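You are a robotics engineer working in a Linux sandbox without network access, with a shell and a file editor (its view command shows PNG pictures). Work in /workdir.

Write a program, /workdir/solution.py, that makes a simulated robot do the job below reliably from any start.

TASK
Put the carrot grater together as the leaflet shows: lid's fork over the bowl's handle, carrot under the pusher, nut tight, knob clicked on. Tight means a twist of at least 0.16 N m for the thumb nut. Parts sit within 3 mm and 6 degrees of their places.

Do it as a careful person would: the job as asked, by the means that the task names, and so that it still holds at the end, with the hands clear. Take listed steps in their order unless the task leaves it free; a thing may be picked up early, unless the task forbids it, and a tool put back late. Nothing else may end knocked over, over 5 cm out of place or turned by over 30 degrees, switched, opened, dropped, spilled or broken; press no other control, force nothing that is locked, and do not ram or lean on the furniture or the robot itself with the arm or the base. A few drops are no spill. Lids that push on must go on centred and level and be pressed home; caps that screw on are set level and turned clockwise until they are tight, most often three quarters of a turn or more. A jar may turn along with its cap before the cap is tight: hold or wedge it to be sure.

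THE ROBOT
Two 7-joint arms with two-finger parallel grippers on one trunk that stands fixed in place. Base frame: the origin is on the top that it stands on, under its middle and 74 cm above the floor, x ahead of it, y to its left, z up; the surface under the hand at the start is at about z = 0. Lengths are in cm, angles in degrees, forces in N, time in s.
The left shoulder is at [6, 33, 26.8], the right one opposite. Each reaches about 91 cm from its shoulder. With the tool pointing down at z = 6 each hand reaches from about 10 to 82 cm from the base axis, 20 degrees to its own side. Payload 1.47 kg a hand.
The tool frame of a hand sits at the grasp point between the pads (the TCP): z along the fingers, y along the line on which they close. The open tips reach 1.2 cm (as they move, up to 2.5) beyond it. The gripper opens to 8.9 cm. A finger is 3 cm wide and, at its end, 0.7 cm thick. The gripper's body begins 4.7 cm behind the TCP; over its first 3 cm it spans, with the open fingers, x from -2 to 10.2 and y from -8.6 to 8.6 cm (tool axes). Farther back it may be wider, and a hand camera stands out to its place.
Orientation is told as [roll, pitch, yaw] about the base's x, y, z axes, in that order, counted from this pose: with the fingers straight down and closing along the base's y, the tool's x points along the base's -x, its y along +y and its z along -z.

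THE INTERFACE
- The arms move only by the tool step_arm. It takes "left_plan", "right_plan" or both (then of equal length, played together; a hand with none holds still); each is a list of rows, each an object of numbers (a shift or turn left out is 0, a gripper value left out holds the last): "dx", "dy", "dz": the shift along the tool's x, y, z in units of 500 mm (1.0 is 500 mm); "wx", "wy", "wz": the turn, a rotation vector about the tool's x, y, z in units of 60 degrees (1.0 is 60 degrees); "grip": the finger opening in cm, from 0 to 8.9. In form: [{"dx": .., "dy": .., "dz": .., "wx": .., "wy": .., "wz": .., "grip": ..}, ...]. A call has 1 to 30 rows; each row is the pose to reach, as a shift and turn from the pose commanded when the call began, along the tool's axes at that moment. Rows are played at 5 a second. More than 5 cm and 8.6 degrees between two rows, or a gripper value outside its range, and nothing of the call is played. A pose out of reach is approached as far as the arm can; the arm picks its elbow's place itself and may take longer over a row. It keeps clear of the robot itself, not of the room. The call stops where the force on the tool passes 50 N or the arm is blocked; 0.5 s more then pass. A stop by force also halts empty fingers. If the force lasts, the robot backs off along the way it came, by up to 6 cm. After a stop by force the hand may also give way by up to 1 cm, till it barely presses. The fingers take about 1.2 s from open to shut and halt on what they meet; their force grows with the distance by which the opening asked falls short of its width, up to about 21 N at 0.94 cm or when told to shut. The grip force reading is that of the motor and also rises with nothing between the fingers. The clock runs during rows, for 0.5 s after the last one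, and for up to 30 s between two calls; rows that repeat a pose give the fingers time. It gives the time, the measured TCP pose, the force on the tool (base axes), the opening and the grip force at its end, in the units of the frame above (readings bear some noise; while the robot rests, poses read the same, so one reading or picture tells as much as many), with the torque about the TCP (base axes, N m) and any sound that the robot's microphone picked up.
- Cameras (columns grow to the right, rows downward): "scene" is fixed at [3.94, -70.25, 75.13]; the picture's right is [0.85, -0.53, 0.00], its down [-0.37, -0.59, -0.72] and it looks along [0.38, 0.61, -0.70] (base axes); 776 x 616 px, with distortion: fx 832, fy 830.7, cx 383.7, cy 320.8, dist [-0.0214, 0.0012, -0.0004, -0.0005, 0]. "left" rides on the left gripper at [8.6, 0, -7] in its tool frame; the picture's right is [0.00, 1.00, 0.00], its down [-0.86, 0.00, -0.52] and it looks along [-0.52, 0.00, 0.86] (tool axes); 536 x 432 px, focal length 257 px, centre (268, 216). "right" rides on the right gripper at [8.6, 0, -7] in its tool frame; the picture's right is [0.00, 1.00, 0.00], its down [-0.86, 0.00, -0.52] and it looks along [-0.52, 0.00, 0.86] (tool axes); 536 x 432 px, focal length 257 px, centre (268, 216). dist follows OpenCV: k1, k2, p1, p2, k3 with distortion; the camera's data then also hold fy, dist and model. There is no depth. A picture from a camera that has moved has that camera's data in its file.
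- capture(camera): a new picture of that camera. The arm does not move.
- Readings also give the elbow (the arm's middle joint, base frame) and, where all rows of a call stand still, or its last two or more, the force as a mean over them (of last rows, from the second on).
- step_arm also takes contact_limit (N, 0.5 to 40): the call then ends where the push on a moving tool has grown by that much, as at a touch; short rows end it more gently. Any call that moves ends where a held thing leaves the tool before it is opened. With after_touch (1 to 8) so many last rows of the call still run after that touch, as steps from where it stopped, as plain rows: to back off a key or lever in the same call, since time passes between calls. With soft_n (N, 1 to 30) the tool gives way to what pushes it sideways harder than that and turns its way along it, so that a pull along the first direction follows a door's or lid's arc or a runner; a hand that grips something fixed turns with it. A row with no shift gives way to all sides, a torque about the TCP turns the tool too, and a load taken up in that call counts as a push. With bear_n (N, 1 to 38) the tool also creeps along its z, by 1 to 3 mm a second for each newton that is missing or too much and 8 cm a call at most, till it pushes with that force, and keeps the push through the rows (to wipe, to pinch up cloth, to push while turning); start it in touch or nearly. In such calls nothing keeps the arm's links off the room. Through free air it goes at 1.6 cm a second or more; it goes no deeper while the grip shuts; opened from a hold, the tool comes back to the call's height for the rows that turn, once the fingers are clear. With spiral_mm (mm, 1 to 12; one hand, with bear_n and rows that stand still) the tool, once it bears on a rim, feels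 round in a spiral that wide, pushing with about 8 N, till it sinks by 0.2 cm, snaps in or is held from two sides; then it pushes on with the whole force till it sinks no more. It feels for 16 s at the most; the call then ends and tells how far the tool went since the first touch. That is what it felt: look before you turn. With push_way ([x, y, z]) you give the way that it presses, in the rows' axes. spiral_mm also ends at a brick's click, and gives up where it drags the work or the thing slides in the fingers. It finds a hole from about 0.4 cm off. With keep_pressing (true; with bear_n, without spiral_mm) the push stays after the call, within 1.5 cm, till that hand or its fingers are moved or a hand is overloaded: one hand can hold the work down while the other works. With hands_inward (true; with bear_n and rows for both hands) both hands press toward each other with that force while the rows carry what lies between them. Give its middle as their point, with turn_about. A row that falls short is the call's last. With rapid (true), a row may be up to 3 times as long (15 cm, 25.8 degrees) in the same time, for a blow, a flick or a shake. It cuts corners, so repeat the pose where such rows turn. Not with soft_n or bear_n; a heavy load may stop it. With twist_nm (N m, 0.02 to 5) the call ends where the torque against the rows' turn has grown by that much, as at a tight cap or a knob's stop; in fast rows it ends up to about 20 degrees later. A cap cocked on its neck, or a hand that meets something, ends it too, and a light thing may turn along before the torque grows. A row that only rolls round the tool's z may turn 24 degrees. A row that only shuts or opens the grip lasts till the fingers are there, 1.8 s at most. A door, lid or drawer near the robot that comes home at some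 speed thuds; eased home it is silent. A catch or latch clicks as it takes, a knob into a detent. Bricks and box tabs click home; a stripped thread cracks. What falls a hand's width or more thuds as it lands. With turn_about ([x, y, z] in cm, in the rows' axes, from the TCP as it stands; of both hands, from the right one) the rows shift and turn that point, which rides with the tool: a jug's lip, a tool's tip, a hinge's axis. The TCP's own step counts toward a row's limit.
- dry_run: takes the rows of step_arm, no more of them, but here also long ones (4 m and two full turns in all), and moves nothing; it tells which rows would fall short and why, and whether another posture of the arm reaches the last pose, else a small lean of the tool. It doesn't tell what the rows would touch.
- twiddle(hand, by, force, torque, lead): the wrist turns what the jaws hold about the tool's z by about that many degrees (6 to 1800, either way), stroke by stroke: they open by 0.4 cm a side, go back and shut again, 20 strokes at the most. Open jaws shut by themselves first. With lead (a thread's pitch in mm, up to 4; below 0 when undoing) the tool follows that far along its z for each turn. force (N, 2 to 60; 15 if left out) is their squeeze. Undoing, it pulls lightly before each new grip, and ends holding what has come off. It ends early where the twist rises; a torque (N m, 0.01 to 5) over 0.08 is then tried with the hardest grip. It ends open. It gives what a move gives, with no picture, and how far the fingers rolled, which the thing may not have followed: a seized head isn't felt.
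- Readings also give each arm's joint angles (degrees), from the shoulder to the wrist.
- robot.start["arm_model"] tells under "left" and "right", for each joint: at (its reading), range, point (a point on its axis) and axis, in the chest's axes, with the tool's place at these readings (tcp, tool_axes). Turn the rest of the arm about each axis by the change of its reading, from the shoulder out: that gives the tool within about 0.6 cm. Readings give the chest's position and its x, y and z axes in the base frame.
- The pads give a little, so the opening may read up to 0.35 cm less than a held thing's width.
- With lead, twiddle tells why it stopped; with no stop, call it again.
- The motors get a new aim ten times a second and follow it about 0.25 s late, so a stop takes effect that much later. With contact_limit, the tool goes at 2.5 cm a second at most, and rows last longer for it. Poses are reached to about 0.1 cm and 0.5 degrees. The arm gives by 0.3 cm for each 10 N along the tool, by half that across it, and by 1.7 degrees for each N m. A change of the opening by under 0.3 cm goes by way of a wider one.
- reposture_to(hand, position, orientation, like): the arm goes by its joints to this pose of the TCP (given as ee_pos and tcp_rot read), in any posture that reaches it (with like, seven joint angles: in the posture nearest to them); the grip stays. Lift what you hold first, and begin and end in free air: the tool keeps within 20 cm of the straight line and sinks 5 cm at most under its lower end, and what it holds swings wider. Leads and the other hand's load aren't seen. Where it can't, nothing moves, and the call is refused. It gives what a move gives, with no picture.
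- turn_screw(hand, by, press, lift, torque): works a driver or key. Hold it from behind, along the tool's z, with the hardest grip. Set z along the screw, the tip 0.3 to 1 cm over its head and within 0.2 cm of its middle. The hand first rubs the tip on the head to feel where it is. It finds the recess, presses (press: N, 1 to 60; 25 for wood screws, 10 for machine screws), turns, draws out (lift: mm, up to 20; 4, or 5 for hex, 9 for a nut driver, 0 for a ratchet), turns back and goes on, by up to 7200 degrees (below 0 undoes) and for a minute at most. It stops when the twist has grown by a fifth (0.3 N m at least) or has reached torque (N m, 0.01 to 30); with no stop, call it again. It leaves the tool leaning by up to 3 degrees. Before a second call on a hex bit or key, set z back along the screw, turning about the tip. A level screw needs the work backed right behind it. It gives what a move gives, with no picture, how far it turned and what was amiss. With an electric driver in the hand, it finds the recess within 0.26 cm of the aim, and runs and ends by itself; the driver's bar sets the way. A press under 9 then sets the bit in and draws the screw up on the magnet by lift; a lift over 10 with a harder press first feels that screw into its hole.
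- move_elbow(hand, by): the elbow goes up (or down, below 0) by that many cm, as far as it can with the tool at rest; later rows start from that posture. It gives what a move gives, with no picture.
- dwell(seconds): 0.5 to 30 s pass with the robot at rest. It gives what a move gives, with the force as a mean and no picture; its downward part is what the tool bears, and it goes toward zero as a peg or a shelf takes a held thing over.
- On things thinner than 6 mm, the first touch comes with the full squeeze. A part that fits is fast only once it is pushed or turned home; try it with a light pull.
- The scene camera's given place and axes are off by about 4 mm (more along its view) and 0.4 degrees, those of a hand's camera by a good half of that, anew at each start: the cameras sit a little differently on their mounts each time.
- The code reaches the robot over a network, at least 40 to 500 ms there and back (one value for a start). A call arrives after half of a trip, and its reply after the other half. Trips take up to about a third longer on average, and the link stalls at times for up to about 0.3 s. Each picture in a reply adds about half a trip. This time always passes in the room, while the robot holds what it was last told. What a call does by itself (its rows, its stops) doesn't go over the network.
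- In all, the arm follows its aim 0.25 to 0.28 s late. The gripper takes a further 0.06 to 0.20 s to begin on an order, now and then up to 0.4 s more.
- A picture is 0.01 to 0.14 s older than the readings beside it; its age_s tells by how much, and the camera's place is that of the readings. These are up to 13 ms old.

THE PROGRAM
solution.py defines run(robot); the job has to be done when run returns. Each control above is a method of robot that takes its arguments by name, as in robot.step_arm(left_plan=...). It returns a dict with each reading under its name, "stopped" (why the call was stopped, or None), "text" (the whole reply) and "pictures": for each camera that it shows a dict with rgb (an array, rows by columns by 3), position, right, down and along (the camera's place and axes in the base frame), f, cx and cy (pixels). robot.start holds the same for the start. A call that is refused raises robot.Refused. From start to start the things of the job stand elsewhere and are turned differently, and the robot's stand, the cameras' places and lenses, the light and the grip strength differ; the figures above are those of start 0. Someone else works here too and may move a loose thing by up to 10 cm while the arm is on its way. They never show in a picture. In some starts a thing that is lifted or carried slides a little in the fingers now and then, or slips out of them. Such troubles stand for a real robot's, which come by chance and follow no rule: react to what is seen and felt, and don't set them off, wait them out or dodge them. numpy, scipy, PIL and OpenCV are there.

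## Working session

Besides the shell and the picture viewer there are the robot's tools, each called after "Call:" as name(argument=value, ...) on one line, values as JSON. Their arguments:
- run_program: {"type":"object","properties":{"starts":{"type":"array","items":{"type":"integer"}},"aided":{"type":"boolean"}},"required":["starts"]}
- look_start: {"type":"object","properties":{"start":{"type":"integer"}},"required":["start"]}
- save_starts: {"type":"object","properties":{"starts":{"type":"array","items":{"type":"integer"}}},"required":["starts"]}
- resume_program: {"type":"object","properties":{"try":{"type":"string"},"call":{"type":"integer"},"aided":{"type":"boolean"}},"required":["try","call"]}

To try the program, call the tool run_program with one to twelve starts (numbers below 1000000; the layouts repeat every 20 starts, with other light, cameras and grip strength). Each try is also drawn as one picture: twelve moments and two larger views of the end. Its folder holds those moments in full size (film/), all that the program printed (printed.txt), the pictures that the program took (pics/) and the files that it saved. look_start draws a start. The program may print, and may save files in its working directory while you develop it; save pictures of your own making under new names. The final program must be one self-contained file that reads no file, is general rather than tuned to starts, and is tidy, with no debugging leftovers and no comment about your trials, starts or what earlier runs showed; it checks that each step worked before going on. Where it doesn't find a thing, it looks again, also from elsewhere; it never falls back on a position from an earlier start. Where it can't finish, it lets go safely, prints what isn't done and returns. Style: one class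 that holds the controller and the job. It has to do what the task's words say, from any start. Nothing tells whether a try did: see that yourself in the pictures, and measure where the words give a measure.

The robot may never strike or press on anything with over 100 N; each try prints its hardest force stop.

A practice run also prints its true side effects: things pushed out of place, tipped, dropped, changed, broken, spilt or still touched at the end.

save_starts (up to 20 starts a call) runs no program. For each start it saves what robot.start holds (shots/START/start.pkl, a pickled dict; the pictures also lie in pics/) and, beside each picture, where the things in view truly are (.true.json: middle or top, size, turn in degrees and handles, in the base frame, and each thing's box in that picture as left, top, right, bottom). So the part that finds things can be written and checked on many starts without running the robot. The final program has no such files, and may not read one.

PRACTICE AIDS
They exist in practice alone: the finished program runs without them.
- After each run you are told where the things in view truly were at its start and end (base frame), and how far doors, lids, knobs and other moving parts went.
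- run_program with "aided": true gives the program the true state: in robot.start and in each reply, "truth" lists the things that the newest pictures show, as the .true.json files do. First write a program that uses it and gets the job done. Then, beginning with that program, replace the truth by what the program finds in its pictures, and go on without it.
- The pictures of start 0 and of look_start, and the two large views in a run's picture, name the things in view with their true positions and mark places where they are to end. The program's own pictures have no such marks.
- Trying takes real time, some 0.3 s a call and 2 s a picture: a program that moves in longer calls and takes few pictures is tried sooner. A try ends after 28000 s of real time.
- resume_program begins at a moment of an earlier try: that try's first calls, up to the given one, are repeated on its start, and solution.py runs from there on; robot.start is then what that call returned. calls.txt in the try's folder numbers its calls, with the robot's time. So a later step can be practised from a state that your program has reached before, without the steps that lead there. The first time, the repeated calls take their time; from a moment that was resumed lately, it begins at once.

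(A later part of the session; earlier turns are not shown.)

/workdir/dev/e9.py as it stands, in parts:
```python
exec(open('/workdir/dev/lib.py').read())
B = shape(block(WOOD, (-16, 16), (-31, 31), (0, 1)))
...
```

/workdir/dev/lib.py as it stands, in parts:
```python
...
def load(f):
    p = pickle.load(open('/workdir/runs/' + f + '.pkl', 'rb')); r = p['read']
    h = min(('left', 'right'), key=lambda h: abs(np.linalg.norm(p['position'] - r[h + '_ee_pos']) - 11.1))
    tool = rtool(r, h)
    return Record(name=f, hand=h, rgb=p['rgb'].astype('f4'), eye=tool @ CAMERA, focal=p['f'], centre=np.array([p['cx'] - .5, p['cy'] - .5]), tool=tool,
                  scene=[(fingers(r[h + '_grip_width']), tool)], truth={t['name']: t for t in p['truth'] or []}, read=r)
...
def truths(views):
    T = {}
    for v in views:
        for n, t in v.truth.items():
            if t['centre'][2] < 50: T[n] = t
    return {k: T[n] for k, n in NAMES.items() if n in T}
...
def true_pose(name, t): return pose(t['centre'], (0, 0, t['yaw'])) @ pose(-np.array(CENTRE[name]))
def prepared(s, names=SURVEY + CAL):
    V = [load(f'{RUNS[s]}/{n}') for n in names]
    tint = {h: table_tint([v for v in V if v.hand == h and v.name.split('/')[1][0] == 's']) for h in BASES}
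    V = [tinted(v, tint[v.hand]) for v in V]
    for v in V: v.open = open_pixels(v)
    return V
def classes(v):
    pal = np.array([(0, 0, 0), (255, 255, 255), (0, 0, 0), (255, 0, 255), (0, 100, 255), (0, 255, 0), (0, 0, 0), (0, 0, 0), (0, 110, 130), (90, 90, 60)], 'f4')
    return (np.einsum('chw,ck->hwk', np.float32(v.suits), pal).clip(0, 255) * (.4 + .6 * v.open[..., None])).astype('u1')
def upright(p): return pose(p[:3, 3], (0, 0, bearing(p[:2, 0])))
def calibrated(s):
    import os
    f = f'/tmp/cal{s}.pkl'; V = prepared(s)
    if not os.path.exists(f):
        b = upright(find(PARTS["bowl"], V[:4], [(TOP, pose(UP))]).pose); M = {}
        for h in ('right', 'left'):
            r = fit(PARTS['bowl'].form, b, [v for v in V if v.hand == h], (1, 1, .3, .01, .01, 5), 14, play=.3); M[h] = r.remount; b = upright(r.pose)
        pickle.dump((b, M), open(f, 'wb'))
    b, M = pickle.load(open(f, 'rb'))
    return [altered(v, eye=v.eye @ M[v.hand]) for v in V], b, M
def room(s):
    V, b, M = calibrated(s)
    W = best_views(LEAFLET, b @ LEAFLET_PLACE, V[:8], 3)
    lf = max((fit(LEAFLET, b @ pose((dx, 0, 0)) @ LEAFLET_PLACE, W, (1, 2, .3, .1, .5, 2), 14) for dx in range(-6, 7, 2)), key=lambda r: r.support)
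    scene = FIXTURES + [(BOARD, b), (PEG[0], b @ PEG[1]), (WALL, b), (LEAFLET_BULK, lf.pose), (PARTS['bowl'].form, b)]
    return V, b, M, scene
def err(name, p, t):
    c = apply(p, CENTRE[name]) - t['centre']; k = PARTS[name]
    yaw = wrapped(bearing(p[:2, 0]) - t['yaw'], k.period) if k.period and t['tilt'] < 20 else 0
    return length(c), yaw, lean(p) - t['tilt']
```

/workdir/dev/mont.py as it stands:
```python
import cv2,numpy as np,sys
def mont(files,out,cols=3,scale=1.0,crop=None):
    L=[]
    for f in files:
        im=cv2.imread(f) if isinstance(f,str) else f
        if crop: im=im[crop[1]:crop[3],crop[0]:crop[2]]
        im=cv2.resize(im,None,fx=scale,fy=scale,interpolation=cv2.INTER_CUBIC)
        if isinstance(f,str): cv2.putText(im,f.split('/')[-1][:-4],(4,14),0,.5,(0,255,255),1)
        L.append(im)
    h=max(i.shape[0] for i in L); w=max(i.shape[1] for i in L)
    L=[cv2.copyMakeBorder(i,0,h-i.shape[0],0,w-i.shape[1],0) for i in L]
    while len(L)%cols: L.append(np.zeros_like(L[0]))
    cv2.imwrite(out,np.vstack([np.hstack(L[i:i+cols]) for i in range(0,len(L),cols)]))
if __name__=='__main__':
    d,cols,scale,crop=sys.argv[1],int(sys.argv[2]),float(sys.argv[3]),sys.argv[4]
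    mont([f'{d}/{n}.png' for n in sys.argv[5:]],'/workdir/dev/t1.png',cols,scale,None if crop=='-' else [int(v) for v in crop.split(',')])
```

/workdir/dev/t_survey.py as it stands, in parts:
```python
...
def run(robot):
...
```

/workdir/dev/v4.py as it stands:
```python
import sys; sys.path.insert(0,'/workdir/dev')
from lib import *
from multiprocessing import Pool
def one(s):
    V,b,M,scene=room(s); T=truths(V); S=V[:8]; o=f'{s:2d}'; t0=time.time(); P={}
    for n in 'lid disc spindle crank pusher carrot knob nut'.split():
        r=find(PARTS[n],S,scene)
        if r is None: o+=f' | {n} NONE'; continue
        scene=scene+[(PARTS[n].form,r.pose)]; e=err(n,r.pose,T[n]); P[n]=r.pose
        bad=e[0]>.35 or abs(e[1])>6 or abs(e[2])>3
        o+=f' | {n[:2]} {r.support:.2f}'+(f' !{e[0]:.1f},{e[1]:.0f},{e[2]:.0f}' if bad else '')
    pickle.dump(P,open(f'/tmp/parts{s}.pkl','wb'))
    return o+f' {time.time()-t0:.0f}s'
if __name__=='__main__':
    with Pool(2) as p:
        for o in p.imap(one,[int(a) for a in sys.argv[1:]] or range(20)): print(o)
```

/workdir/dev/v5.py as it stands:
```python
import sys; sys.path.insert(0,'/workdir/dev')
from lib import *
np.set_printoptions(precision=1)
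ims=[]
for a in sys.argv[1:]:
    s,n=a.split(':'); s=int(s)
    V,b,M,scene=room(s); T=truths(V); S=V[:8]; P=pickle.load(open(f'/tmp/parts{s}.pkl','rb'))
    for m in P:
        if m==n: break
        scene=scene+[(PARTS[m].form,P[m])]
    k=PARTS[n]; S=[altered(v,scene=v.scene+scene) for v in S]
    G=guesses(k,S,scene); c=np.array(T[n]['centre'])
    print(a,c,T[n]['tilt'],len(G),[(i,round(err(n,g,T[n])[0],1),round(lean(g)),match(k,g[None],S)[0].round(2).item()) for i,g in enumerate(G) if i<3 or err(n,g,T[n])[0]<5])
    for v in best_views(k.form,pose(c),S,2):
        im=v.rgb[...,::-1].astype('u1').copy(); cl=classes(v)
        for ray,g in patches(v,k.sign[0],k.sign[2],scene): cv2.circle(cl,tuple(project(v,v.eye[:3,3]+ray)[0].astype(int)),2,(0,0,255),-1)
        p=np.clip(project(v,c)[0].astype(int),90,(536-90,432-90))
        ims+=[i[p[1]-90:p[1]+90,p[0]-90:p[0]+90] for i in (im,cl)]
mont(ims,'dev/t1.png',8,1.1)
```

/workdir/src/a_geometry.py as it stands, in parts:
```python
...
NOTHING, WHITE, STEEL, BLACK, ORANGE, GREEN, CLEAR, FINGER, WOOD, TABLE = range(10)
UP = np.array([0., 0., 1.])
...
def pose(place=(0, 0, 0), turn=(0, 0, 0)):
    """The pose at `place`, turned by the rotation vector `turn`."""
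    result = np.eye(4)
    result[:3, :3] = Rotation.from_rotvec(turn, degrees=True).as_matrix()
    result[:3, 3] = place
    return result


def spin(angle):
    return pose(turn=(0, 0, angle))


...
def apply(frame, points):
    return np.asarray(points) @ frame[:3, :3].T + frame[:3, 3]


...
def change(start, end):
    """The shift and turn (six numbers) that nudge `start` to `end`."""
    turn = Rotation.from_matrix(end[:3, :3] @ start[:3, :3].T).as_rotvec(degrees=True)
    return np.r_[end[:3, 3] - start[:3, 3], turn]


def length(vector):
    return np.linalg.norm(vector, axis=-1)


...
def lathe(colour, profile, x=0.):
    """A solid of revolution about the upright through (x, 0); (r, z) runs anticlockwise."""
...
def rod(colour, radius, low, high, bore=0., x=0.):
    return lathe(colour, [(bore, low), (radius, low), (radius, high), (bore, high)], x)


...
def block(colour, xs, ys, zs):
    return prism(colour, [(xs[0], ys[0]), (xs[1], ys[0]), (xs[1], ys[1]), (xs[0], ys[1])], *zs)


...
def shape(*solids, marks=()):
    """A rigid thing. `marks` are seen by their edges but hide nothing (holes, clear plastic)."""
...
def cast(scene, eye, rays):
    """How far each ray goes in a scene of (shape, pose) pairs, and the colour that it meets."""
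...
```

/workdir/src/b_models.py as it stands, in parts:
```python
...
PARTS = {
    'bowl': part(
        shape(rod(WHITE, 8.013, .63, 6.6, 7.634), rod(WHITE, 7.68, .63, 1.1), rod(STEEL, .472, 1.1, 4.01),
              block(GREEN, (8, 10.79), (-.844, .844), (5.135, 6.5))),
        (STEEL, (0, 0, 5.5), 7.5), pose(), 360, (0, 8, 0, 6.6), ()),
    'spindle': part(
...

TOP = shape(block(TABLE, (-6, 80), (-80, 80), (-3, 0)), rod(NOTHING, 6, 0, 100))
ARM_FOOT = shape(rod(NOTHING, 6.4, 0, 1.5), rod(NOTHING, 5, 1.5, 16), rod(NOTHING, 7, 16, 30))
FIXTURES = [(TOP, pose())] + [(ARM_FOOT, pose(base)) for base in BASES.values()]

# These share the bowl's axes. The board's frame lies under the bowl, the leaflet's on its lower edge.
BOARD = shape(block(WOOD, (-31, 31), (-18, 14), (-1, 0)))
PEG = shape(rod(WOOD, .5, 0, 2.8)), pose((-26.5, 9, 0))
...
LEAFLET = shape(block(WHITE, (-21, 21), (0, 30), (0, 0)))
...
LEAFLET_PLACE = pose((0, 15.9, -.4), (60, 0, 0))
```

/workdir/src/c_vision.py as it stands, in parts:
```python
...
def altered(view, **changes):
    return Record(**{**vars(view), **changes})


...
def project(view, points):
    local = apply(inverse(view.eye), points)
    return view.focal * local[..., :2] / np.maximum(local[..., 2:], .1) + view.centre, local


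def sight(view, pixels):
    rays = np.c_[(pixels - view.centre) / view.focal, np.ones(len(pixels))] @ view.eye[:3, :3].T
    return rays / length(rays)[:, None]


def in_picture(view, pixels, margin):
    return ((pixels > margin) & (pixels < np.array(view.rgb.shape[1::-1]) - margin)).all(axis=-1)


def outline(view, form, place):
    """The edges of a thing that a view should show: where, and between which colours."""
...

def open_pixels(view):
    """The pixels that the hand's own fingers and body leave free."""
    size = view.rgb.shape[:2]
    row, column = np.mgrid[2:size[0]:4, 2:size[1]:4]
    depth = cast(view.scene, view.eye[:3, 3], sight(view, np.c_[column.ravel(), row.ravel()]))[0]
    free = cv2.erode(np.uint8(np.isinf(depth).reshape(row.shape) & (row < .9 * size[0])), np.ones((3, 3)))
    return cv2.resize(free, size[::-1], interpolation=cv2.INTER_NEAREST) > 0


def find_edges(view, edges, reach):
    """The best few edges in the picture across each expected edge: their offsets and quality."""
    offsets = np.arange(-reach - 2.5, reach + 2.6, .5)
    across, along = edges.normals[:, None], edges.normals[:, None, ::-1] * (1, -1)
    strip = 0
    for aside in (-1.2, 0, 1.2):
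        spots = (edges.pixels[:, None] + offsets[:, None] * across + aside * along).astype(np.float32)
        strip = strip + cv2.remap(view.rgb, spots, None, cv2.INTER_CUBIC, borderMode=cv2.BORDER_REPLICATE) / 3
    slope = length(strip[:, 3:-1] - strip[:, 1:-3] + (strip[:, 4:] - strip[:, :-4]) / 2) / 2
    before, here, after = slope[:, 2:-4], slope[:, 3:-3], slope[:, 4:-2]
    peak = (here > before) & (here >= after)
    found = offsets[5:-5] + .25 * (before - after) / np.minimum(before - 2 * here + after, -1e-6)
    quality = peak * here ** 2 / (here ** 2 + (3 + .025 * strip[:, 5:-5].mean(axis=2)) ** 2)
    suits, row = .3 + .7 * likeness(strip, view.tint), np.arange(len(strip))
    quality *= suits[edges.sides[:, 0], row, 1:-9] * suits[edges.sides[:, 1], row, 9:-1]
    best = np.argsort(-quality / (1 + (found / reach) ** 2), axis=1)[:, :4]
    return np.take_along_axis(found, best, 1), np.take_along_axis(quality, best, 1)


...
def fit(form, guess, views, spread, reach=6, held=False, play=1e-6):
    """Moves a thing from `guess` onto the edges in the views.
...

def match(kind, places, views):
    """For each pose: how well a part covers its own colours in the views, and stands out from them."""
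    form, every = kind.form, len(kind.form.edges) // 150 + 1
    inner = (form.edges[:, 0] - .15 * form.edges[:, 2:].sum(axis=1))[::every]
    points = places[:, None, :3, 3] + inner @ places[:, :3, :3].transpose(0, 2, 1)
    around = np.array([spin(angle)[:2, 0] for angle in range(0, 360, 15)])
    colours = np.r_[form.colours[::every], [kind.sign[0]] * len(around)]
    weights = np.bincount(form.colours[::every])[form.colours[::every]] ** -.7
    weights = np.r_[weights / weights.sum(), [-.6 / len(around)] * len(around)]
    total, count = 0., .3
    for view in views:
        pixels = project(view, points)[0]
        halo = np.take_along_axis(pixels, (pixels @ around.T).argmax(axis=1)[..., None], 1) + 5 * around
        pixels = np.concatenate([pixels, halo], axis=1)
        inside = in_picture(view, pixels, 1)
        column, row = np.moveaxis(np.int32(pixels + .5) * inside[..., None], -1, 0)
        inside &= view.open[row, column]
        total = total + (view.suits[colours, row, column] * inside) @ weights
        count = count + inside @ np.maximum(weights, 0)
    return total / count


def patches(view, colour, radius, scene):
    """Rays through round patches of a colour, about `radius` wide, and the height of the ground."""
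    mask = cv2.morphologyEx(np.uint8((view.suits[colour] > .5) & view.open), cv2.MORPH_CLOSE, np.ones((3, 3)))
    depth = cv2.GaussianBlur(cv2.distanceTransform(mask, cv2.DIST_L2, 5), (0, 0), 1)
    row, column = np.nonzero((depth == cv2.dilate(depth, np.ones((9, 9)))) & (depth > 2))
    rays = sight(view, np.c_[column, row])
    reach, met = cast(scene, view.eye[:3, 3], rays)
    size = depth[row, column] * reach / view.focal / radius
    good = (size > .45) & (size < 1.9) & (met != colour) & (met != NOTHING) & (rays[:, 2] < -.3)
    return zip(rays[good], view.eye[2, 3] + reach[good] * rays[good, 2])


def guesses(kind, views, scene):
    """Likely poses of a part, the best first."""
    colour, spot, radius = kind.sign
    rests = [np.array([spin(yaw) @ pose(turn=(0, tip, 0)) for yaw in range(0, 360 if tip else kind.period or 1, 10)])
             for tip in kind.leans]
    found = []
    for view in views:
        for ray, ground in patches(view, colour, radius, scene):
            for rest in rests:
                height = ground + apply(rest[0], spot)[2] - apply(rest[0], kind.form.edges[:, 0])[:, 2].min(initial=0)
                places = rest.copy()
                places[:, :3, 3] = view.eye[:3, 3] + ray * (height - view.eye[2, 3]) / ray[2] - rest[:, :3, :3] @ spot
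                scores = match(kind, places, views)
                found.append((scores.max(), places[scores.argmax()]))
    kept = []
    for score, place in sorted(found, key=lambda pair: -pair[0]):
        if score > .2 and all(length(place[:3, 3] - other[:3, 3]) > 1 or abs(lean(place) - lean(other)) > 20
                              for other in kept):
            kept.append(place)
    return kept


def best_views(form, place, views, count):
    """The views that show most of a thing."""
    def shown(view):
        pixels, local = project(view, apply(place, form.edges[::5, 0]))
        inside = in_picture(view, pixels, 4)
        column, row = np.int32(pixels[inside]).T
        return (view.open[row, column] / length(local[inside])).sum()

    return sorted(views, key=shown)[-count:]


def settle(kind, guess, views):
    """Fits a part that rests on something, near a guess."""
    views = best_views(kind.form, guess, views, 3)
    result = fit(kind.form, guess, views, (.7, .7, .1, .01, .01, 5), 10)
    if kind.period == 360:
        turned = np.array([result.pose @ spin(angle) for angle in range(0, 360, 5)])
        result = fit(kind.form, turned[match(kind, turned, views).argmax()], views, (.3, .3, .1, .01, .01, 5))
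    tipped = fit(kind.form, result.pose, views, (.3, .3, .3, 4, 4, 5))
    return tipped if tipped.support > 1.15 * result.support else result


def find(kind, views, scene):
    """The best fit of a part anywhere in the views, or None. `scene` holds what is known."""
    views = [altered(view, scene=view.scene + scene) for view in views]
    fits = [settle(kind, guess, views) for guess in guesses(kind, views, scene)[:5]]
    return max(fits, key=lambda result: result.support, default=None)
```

View /workdir/dev/t1.png

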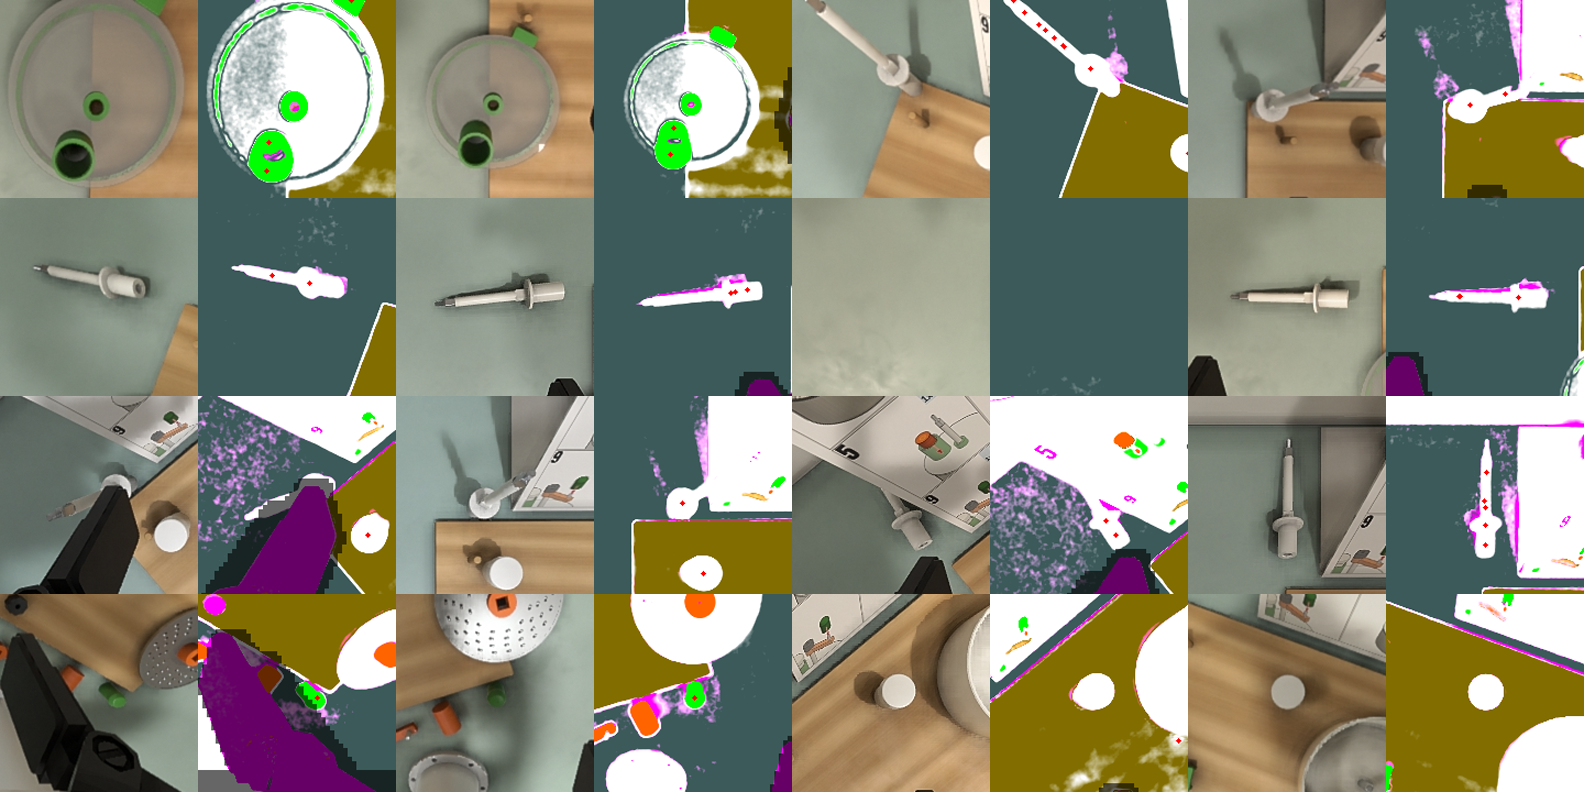

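```bash
cd /workdir && python3 - <<'E'
s=open('src/c_vision.py').read()
a=s.index('def open_pixels('); b=s.index('def find_edges(')
s=s[:a]+s[b:]
a=s.index('def match(')
s=s[:a]+'''def staged(view, scene):
    """The view with more things in it. A coarse grid holds their `depth` and their `known` colour."""
    row, column = np.mgrid[2:view.rgb.shape[0]:4, 2:view.rgb.shape[1]:4]
    met = cast(scene, view.eye[:3, 3], sight(view, np.c_[column.ravel(), row.ravel()]))
    depth, colour = (values.reshape(row.shape) for values in met)
    return altered(view, scene=view.scene + scene, depth=np.minimum(depth, view.depth),
                   known=np.where(depth < view.depth, colour, view.known))


def screened(view, colour):
    """The view with the `open` pixels: those where a thing of that colour would stand out."""
    alike = (colour,) if colour in (ORANGE, GREEN, BLACK) else (WHITE, STEEL, CLEAR)
    free = ~np.isin(view.known, (NOTHING, FINGER) + alike)
    free[int(.9 * len(free)):] = False
    free = cv2.erode(np.uint8(free), np.ones((3, 3)))
    return altered(view, open=cv2.resize(free, view.rgb.shape[1::-1], interpolation=cv2.INTER_NEAREST) > 0)


'''+s[a:]
a=s.index('def patches('); b=s.index('def guesses(')
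s=s[:a]+'''def patches(view, colour, radius):
    """Rays through round patches of a colour, about `radius` wide, and the height of the ground."""
    mask = np.uint8((view.suits[colour] > .5) & view.open)
    _, labels, stats, _ = cv2.connectedComponentsWithStats(1 - mask, connectivity=4)
    mask[stats[labels, cv2.CC_STAT_AREA] < 60 * radius ** 2] = 1
    width = cv2.GaussianBlur(cv2.distanceTransform(mask, cv2.DIST_L2, 5), (0, 0), 1)
    row, column = np.nonzero((width == cv2.dilate(width, np.ones((9, 9)))) & (width > 2))
    rays, reach = sight(view, np.c_[column, row]), view.depth[row // 4, column // 4]
    size = width[row, column] * reach / view.focal / radius
    good = (size > .45) & (size < 1.9) & (rays[:, 2] < -.3)
    return zip(rays[good], np.round(view.eye[2, 3] + reach[good] * rays[good, 2], 1))


'''+s[b:]
s=s.replace("def guesses(kind, views, scene)","def guesses(kind, views)").replace("patches(view, colour, radius, scene)","patches(view, colour, radius)")
a=s.index('def best_views(')
s=s[:a]+'''def best_views(form, place, views, count):
    """The views that show most of a thing."""
    def shown(view):
        pixels, local = project(view, apply(place, form.edges[::5, 0]))
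        inside = in_picture(view, pixels, 4)
        column, row = np.int32(pixels[inside]).T // 4
        return ((view.depth[row, column] > length(local[inside]) - 3) / length(local[inside])).sum()

    return sorted(views, key=shown)[-count:]


def settle(kind, guess, views):
    """Fits a part that rests on something, near a guess."""
    result = fit(kind.form, guess, views, (.3, .3, .1, .01, .01, 5))
    if kind.period == 360:
        turned = np.array([result.pose @ spin(angle) for angle in range(0, 360, 5)])
        result = fit(kind.form, turned[match(kind, turned, views).argmax()], views, (.3, .3, .1, .01, .01, 5))
    tipped = fit(kind.form, result.pose, views, (.3, .3, .3, 4, 4, 5))
    return tipped if tipped.support > 1.15 * result.support else result


def find(kind, views):
    """The best fit of a part anywhere in the views, or None."""
    views, fits = [screened(view, kind.sign[0]) for view in views], []
    for guess in guesses(kind, views)[:6]:
        near = best_views(kind.form, guess, views, 3)
        result = fit(kind.form, guess, near, (.7, .7, .1, .01, .01, 5), 9)
        fits.append((result.support, result.pose, near))
    fits = [settle(kind, place, near) for _, place, near in sorted(fits, key=lambda item: item[0])[-2:]]
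    return max(fits, key=lambda result: result.support, default=None)
'''
s=s.replace("""    return zip(rays[good], np.round(view.eye[2, 3] + reach[good] * rays[good, 2], 1))""","""    rays, centres = rays[good], sight(view, np.c_[column, row][good] // 4 * 4 + 2)
    return zip(rays, view.eye[2, 3] + reach[good] * centres[:, 2])""")
open('src/c_vision.py','w').write(s)
s=open('src/b_models.py').read()
s=s.replace("""TOP = shape(block(TABLE, (-6, 80), (-80, 80), (-3, 0)), rod(NOTHING, 6, 0, 100))
""","""POST = shape(rod(NOTHING, 6, 0, 100))
""").replace("FIXTURES = [(TOP, pose())]","FIXTURES = [(POST, pose())]")
s=s.replace("""BOARD = shape(""","""TOP = shape(block(TABLE, (-59, 59), (-45, 35), (-4, -1)))
BOARD = shape(""")
open('src/b_models.py','w').write(s)
s=open('dev/lib.py').read()
s=s.replace("    for v in V: v.open = open_pixels(v)\n","")
s=s.replace("b = upright(find(PARTS[\"bowl\"], V[:4], [(TOP, pose(UP))]).pose)","b = upright(find(PARTS['bowl'], [stage0(v, FIXTURES + [(TOP, pose((40, 0, 2), (0, 0, -90)))]) for v in V[:4]]).pose)")
s=s.replace("def upright(p)","def stage0(v, scene): return staged(altered(v, scene=[], depth=np.inf, known=NOTHING), v.scene + scene)\ndef upright(p)")
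s=s.replace("W = best_views(LEAFLET, b @ LEAFLET_PLACE, V[:8], 3)","V = [stage0(v, []) for v in V]; W = best_views(LEAFLET, b @ LEAFLET_PLACE, V[:8], 3)")
s=s.replace("scene = FIXTURES + [(BOARD, b)","scene = FIXTURES + [(TOP, b), (BOARD, b)").replace("return V, b, M, scene","return [staged(v, scene) for v in V], b, M, scene")
s=s.replace("(.4 + .6 * v.open[..., None])","(.4 + .6 * getattr(v, 'open', np.ones(1))[..., None])")
open('dev/lib.py','w').write(s)
s=open('dev/v4.py').read()
s=s.replace("find(PARTS[n],S,scene)","find(PARTS[n],S)").replace("scene=scene+[(PARTS[n].form,r.pose)];","S=[staged(v,[(PARTS[n].form,r.pose)]) for v in S];").replace("abs(e[1])>6","abs(e[1])>6 and PARTS[n].period==360")
open('dev/v4.py','w').write(s)
s=open('dev/v5.py').read()
s=s.replace("scene=scene+[(PARTS[m].form,P[m])]","S=[staged(v,[(PARTS[m].form,P[m])]) for v in S]").replace("S=[altered(v,scene=v.scene+scene) for v in S]","S=[screened(v,k.sign[0]) for v in S]").replace("guesses(k,S,scene)","guesses(k,S)").replace("k.sign[2],scene)","k.sign[2])").replace("round(err(n,g,T[n])[0],1)","round(float(err(n,g,T[n])[0]),1)")
open('dev/v5.py','w').write(s)
E
export OMP_NUM_THREADS=1 OPENBLAS_NUM_THREADS=1; python3 dev/v4.py
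```

```text
 0 | li 0.64 | di 0.73 | sp 0.65 | cr 0.51 | pu 0.66 | ca 0.33 !0.3,0,6 | kn 0.66 | nu 0.74 19s
 1 | li 0.57 | di 0.71 | sp 0.64 | cr 0.60 | pu 0.66 !0.3,0,7 | ca 0.51 | kn 0.65 | nu 0.56 21s
 2 | li 0.58 | di 0.84 | sp 0.60 | cr 0.63 | pu 0.69 | ca 0.55 | kn 0.77 | nu 0.68 19s
 3 | li 0.52 | di 0.76 | sp 0.59 | cr 0.44 !0.6,-0,0 | pu 0.64 | ca 0.26 !0.3,0,7 | kn 0.66 | nu 0.63 18s
 4 | li 0.55 | di 0.70 | sp 0.60 | cr 0.65 | pu 0.69 | ca 0.58 | kn 0.70 | nu 0.37 !21.8,16,3 19s
 5 | li 0.67 | di 0.84 | sp 0.69 | cr 0.64 | pu 0.77 | ca 0.55 | kn 0.56 | nu 0.75 16s
 6 | li 0.52 | di 0.76 | sp 0.57 | cr 0.53 | pu 0.71 | ca 0.58 | kn 0.64 | nu 0.68 18s
 7 | li 0.66 | di 0.73 | sp 0.69 | cr 0.35 | pu 0.81 | ca 0.27 | kn 0.40 | nu 0.67 17s
 8 | li 0.60 | di 0.78 | sp 0.66 | cr 0.64 | pu 0.72 | ca 0.64 | kn 0.66 | nu 0.65 18s
 9 | li 0.59 | di 0.78 | sp 0.65 | cr 0.48 | pu 0.60 | ca 0.34 !0.6,0,2 | kn 0.44 | nu 0.57 19s
10 | li 0.66 | di 0.81 | sp 0.72 | cr 0.74 | pu 0.58 | ca 0.46 | kn 0.57 | nu 0.59 18s
11 | li 0.63 | di 0.73 | sp 0.60 | cr 0.57 | pu 0.63 | ca 0.67 | kn 0.64 | nu 0.51 19s
12 | li 0.57 | di 0.79 | sp 0.69 | cr 0.69 | pu 0.64 | ca 0.72 | kn 0.64 | nu 0.73 19s
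13 | li 0.64 | di 0.84 | sp 0.63 | cr 0.70 | pu 0.66 | ca 0.41 | kn 0.67 | nu 0.57 18s
14 | li 0.59 | di 0.71 | sp 0.69 | cr 0.61 | pu 0.76 | ca 0.67 | kn 0.72 | nu 0.52 18s
15 | li 0.68 | di 0.81 | sp 0.68 | cr 0.65 | pu 0.75 | ca 0.48 | kn 0.71 | nu 0.66 19s
16 | li 0.63 | di 0.74 | sp 0.63 | cr 0.52 | pu 0.61 | ca 0.53 | kn 0.74 | nu 0.61 19s
17 | li 0.53 | di 0.81 | sp 0.67 | cr 0.59 | pu 0.74 | ca 0.62 | kn 0.76 | nu 0.66 18s
18 | li 0.56 | di 0.77 | sp 0.65 | cr 0.41 !0.4,0,0 | pu 0.40 !0.6,0,-82 | ca 0.67 | kn 0.73 | nu 0.63 !0.4,0,0 16s
19 | li 0.72 | di 0.72 | sp 0.64 | cr 0.60 | pu 0.60 | ca 0.61 | kn 0.73 | nu 0.62 16s
```

```bash
cd /workdir && export OMP_NUM_THREADS=1 OPENBLAS_NUM_THREADS=1; cat > dev/v6.py <<'E'
import sys; sys.path.insert(0,'/workdir/dev')
from lib import *
ims=[]
for a in sys.argv[1:]:
    s,n=a.split(':'); s=int(s)
    V,b,M,scene=room(s); T=truths(V); P=pickle.load(open(f'/tmp/parts{s}.pkl','rb')); k=PARTS[n]
    p=P[n] if err(n,P[n],T[n])[0]<2 else true_pose(n,T[n])
    for v in best_views(k.form,p,V,3):
        q=project(v,apply(p,k.form.middle))[0].astype(int); q=np.clip(q,30,(536-30,432-30))
        im=cv2.resize(v.rgb[q[1]-30:q[1]+30,q[0]-30:q[0]+30,::-1].clip(0,255).astype('u1'),None,fx=4,fy=4,interpolation=cv2.INTER_CUBIC)
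        for e in outline(v,k.form,p).pixels: cv2.circle(im,tuple(((e-q+30.5)*4).astype(int)),0,(255,0,255),-1)
        cv2.putText(im,a,(2,12),0,.45,(0,255,255)); ims.append(im)
mont(ims,'dev/t1.png',6)
E
python3 dev/v6.py 0:carrot 3:carrot 7:carrot 9:carrot 12:carrot 14:carrot 4:nut 18:pusher 18:crank 3:crank
```

```text
(no output)
```

View /workdir/dev/t1.png

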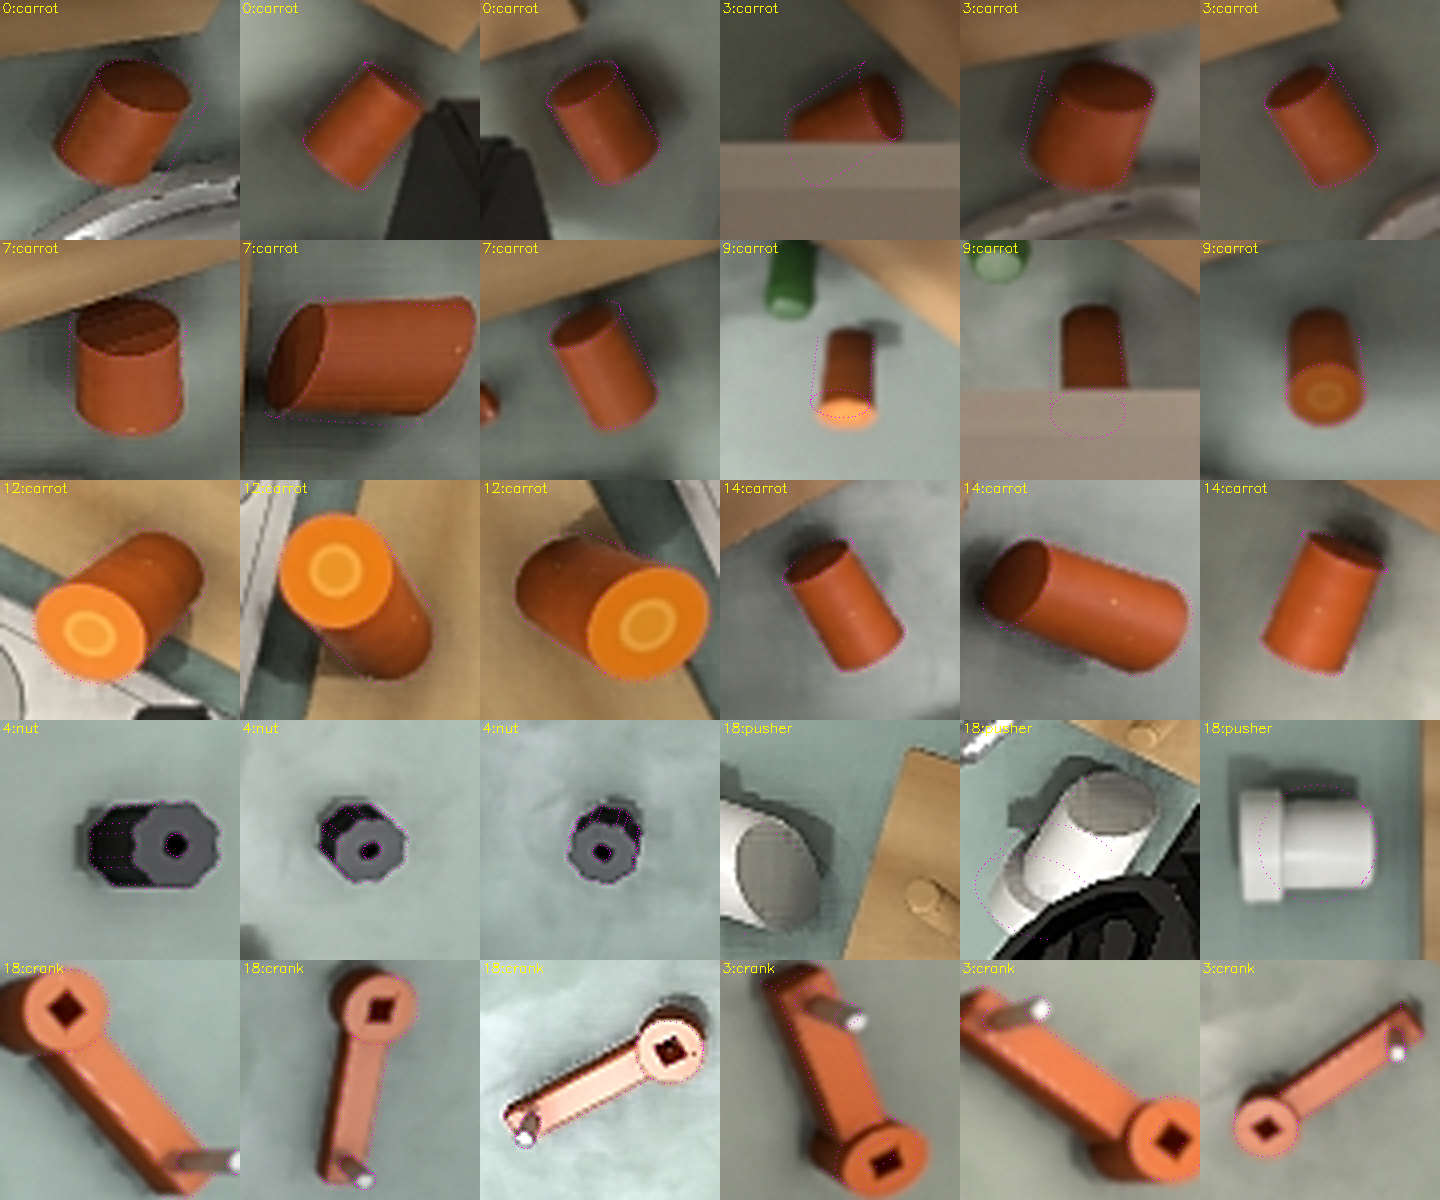

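```bash
cd /workdir && export OMP_NUM_THREADS=1 OPENBLAS_NUM_THREADS=1; cat > dev/v7.py <<'E'
import sys; sys.path.insert(0,'/workdir/dev')
from lib import *
D=[]
for s in (12,14,7,17,18,19,8):
    V,b,M,scene=room(s); T=truths(V); P=pickle.load(open(f'/tmp/parts{s}.pkl','rb')); p=P['carrot']; t=T['carrot']
    c=apply(p,(0,0,1.9)); D.append((best_views(PARTS['carrot'].form,p,V,4),[pose(t['centre'])@pose(turn=change(pose(),p)[3:])@pose(turn=(f,0,0))@pose((0,0,-1.9)) for f in ((0,180) if t['tilt']>45 else (0,))]))
for r0,r1,h in ((1.4,1.4,3.8),(1.3,1.4,3.8),(1.25,1.4,3.8),(1.2,1.4,3.8),(1.25,1.36,3.8),(1.2,1.36,3.8),(1.25,1.36,3.7),(1.25,1.32,3.75)):
    f=shape(lathe(ORANGE,[(0,0),(r0,0),(r1,h),(0,h)]))
    print(r0,r1,h,*[np.round([fit(f,g,W,(.3,.3,.3,3,3,3)).support for g in G],2) for W,G in D])
E
python3 dev/v7.py; python3 dev/v5.py 4:nut 18:pusher; python3 - <<'E'
import cProfile,pstats,sys
sys.path.insert(0,'dev')
import v4
cProfile.run('v4.one(5)','/tmp/p'); pstats.Stats('/tmp/p').sort_stats('cumtime').print_stats(22)
E
```

```text
1.4 1.4 3.8 [0.67] [0.6 0.6] [0.52 0.52] [0.54] [0.63] [0.64] [0.64]
1.3 1.4 3.8 [0.76] [0.61 0.56] [0.55 0.47] [0.59] [0.71] [0.68] [0.66]
1.25 1.4 3.8 [0.76] [0.61 0.52] [0.53 0.45] [0.6] [0.72] [0.69] [0.65]
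1.2 1.4 3.8 [0.76] [0.62 0.49] [0.54 0.43] [0.6] [0.72] [0.7] [0.65]
1.25 1.36 3.8 [0.75] [0.62 0.54] [0.54 0.45] [0.6] [0.68] [0.71] [0.66]
1.2 1.36 3.8 [0.72] [0.62 0.5 ] [0.54 0.44] [0.57] [0.65] [0.7] [0.66]
1.25 1.36 3.7 [0.74] [0.63 0.53] [0.54 0.46] [0.59] [0.66] [0.69] [0.66]
1.25 1.32 3.75 [0.66] [0.61 0.55] [0.52 0.48] [0.48] [0.52] [0.65] [0.66]
4:nut [12.2 -6.4  0.7] 0 15 [(0, 0.1, 0, 0.71), (1, 22.7, 0, 0.52), (2, 22.3, 0, 0.52)]
18:pusher [48.2 38.   1.7] 82 9 [(0, 0.9, 83, 0.57), (1, 0.5, 0, 0.54), (2, 3.0, 83, 0.4), (7, 3.6, 0, 0.21)]
Mon Dec 21 20:57:46 2026    /tmp/p

         3475172 function calls (3475143 primitive calls) in 20.887 seconds

   Ordered by: cumulative time
   List reduced from 297 to 22 due to restriction <22>

   ncalls  tottime  percall  cumtime  percall filename:lineno(function)
        1    0.000    0.000   20.887   20.887 {built-in method builtins.exec}
        1    0.011    0.011   20.887   20.887 <string>:1(<module>)
        1    0.002    0.002   20.876   20.876 /workdir/dev/v4.py:4(one)
        8    0.002    0.000   17.095    2.137 /workdir/src/c_vision.py:248(find)
       81    0.217    0.003   15.359    0.190 /workdir/src/c_vision.py:121(fit)
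      621    0.305    0.000    8.066    0.013 /workdir/src/c_vision.py:64(outline)
      717    0.949    0.001    7.978    0.011 /workdir/src/a_geometry.py:191(cast)
       16    0.003    0.000    5.373    0.336 /workdir/src/c_vision.py:238(settle)
        1    0.000    0.000    3.519    3.519 /workdir/dev/lib.py:57(room)
     6676    2.064    0.000    3.232    0.000 /workdir/src/a_geometry.py:156(hit)
     4004    0.748    0.000    3.082    0.001 /workdir/src/c_vision.py:104(edge_equations)
        8    0.015    0.002    2.555    0.319 /workdir/src/c_vision.py:205(guesses)
    97659    2.496    0.000    2.496    0.000 {method 'reduce' of 'numpy.ufunc' objects}
      572    0.828    0.001    2.428    0.004 /workdir/src/c_vision.py:85(find_edges)
      217    0.768    0.004    2.028    0.009 /workdir/src/c_vision.py:169(match)
       96    0.015    0.000    1.543    0.016 /workdir/src/c_vision.py:151(staged)
        1    0.000    0.000    1.228    1.228 /workdir/dev/lib.py:47(calibrated)
        1    0.001    0.001    1.228    1.228 /workdir/dev/lib.py:37(prepared)
     2097    0.772    0.000    1.185    0.001 /workdir/src/a_geometry.py:121(hit)
      588    0.429    0.001    1.093    0.002 /workdir/src/c_vision.py:21(likeness)
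```

View /workdir/dev/t1.png

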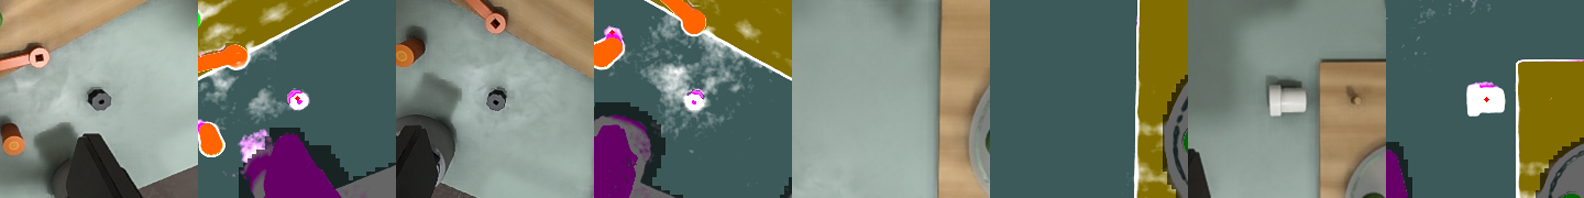

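```bash
cd /workdir && ls runs | tr '\n' ' '; ls runs/023_start0 runs/018_start0; grep -h -i "fall short\|would" runs/*/printed.txt | cut -c1-420 | sort | uniq -c | sort -rn | head -8; grep -h -i "twiddle\|rolled" runs/*/printed.txt | cut -c1-600 | tail -8
```

```text
002_start1 003_start0 004_start0 005_start0 006_start0 007_start0 008_start0 009_start0 010_start0 011_start0 012_start0 013_start0 014_start0 015_start0 016_start0 017_start0 018_start0 019_start0 020_start0 021_start0 022_start0 023_start0 024_start0 025_start0 026_start0 027_start0 027_start1 027_start2 027_start3 028_start10 028_start11 028_start12 028_start13 028_start14 028_start3 028_start4 028_start5 028_start6 028_start7 028_start8 028_start9 029_start15 029_start16 029_start17 029_start18 029_start19 runs/018_start0:
calls.txt
film
film.png
h0.pkl
h0.png
h1.pkl
h1.png
h2.pkl
h2.png
h3.pkl
h3.png
pics
printed.txt
solution.py

runs/023_start0:
calls.txt
film
film.png
k0.pkl
k0.png
k1.pkl
k1.png
k2.pkl
k2.png
pics
printed.txt
solution.py
      1 {'stopped': None, 'text': 'right hand would fall short: row 1, 2, 3 (row 1: joint 2, 7 at its end (1 is at the shoulder); short by 3.2 cm and 0.0 degrees; another posture of the arm reaches the last pose)', 'right hand would fall short': 'row 1, 2, 3 (row 1: joint 2, 7 at its end (1 is at the shoulder); short by 3.2 cm and 0.0 degrees; another posture of the arm reaches the last pose)', 'truth': [{'name': 'drive spin
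[39.21, 2.99, 19.18] [-0.2, 0.1, 69.8] F [0.6, 0.9, 0.0] T [0.02, 0.02, 0.0] g 3.75 t 313.2 ['fingers rolled: 360.0', 'strokes: 3']
[39.16, 3.09, 19.16] [-0.4, 0.3, 70.0] F [-0.1, 0.4, -0.2] T [0.01, -0.02, 0.01] g 3.75 t 339.9 ['fingers rolled: 360.0', 'strokes: 3']
[39.13, 3.07, 19.2] [-0.8, 0.2, 69.8] F [-0.7, 0.6, 0.0] T [0.01, -0.01, 0.0] g 3.75 t 367.4 ['fingers rolled: 360.0', 'strokes: 3']
[39.02, 3.1, 19.17] [-1.3, 0.5, 69.5] F [-0.1, 0.1, 0.0] T [-0.01, 0.0, -0.02] g 3.73 t 394.1 ['fingers rolled: 360.0', 'strokes: 3']
[39.48, 2.58, 18.32] [0.3, 0.4, 124.1] F [0.9, 0.5, -0.4] T [0.0, 0.01, 0.02] g 3.84 t 463.2 ['fingers rolled: 977.0', 'strokes: 8', 'stopped: the twist at the wrist rose to the torque asked for'] [22.2, -0.6, 19.8, 125.3, 0.7, 55.0, -14.3] the twist at the wrist rose to the torque asked for
```

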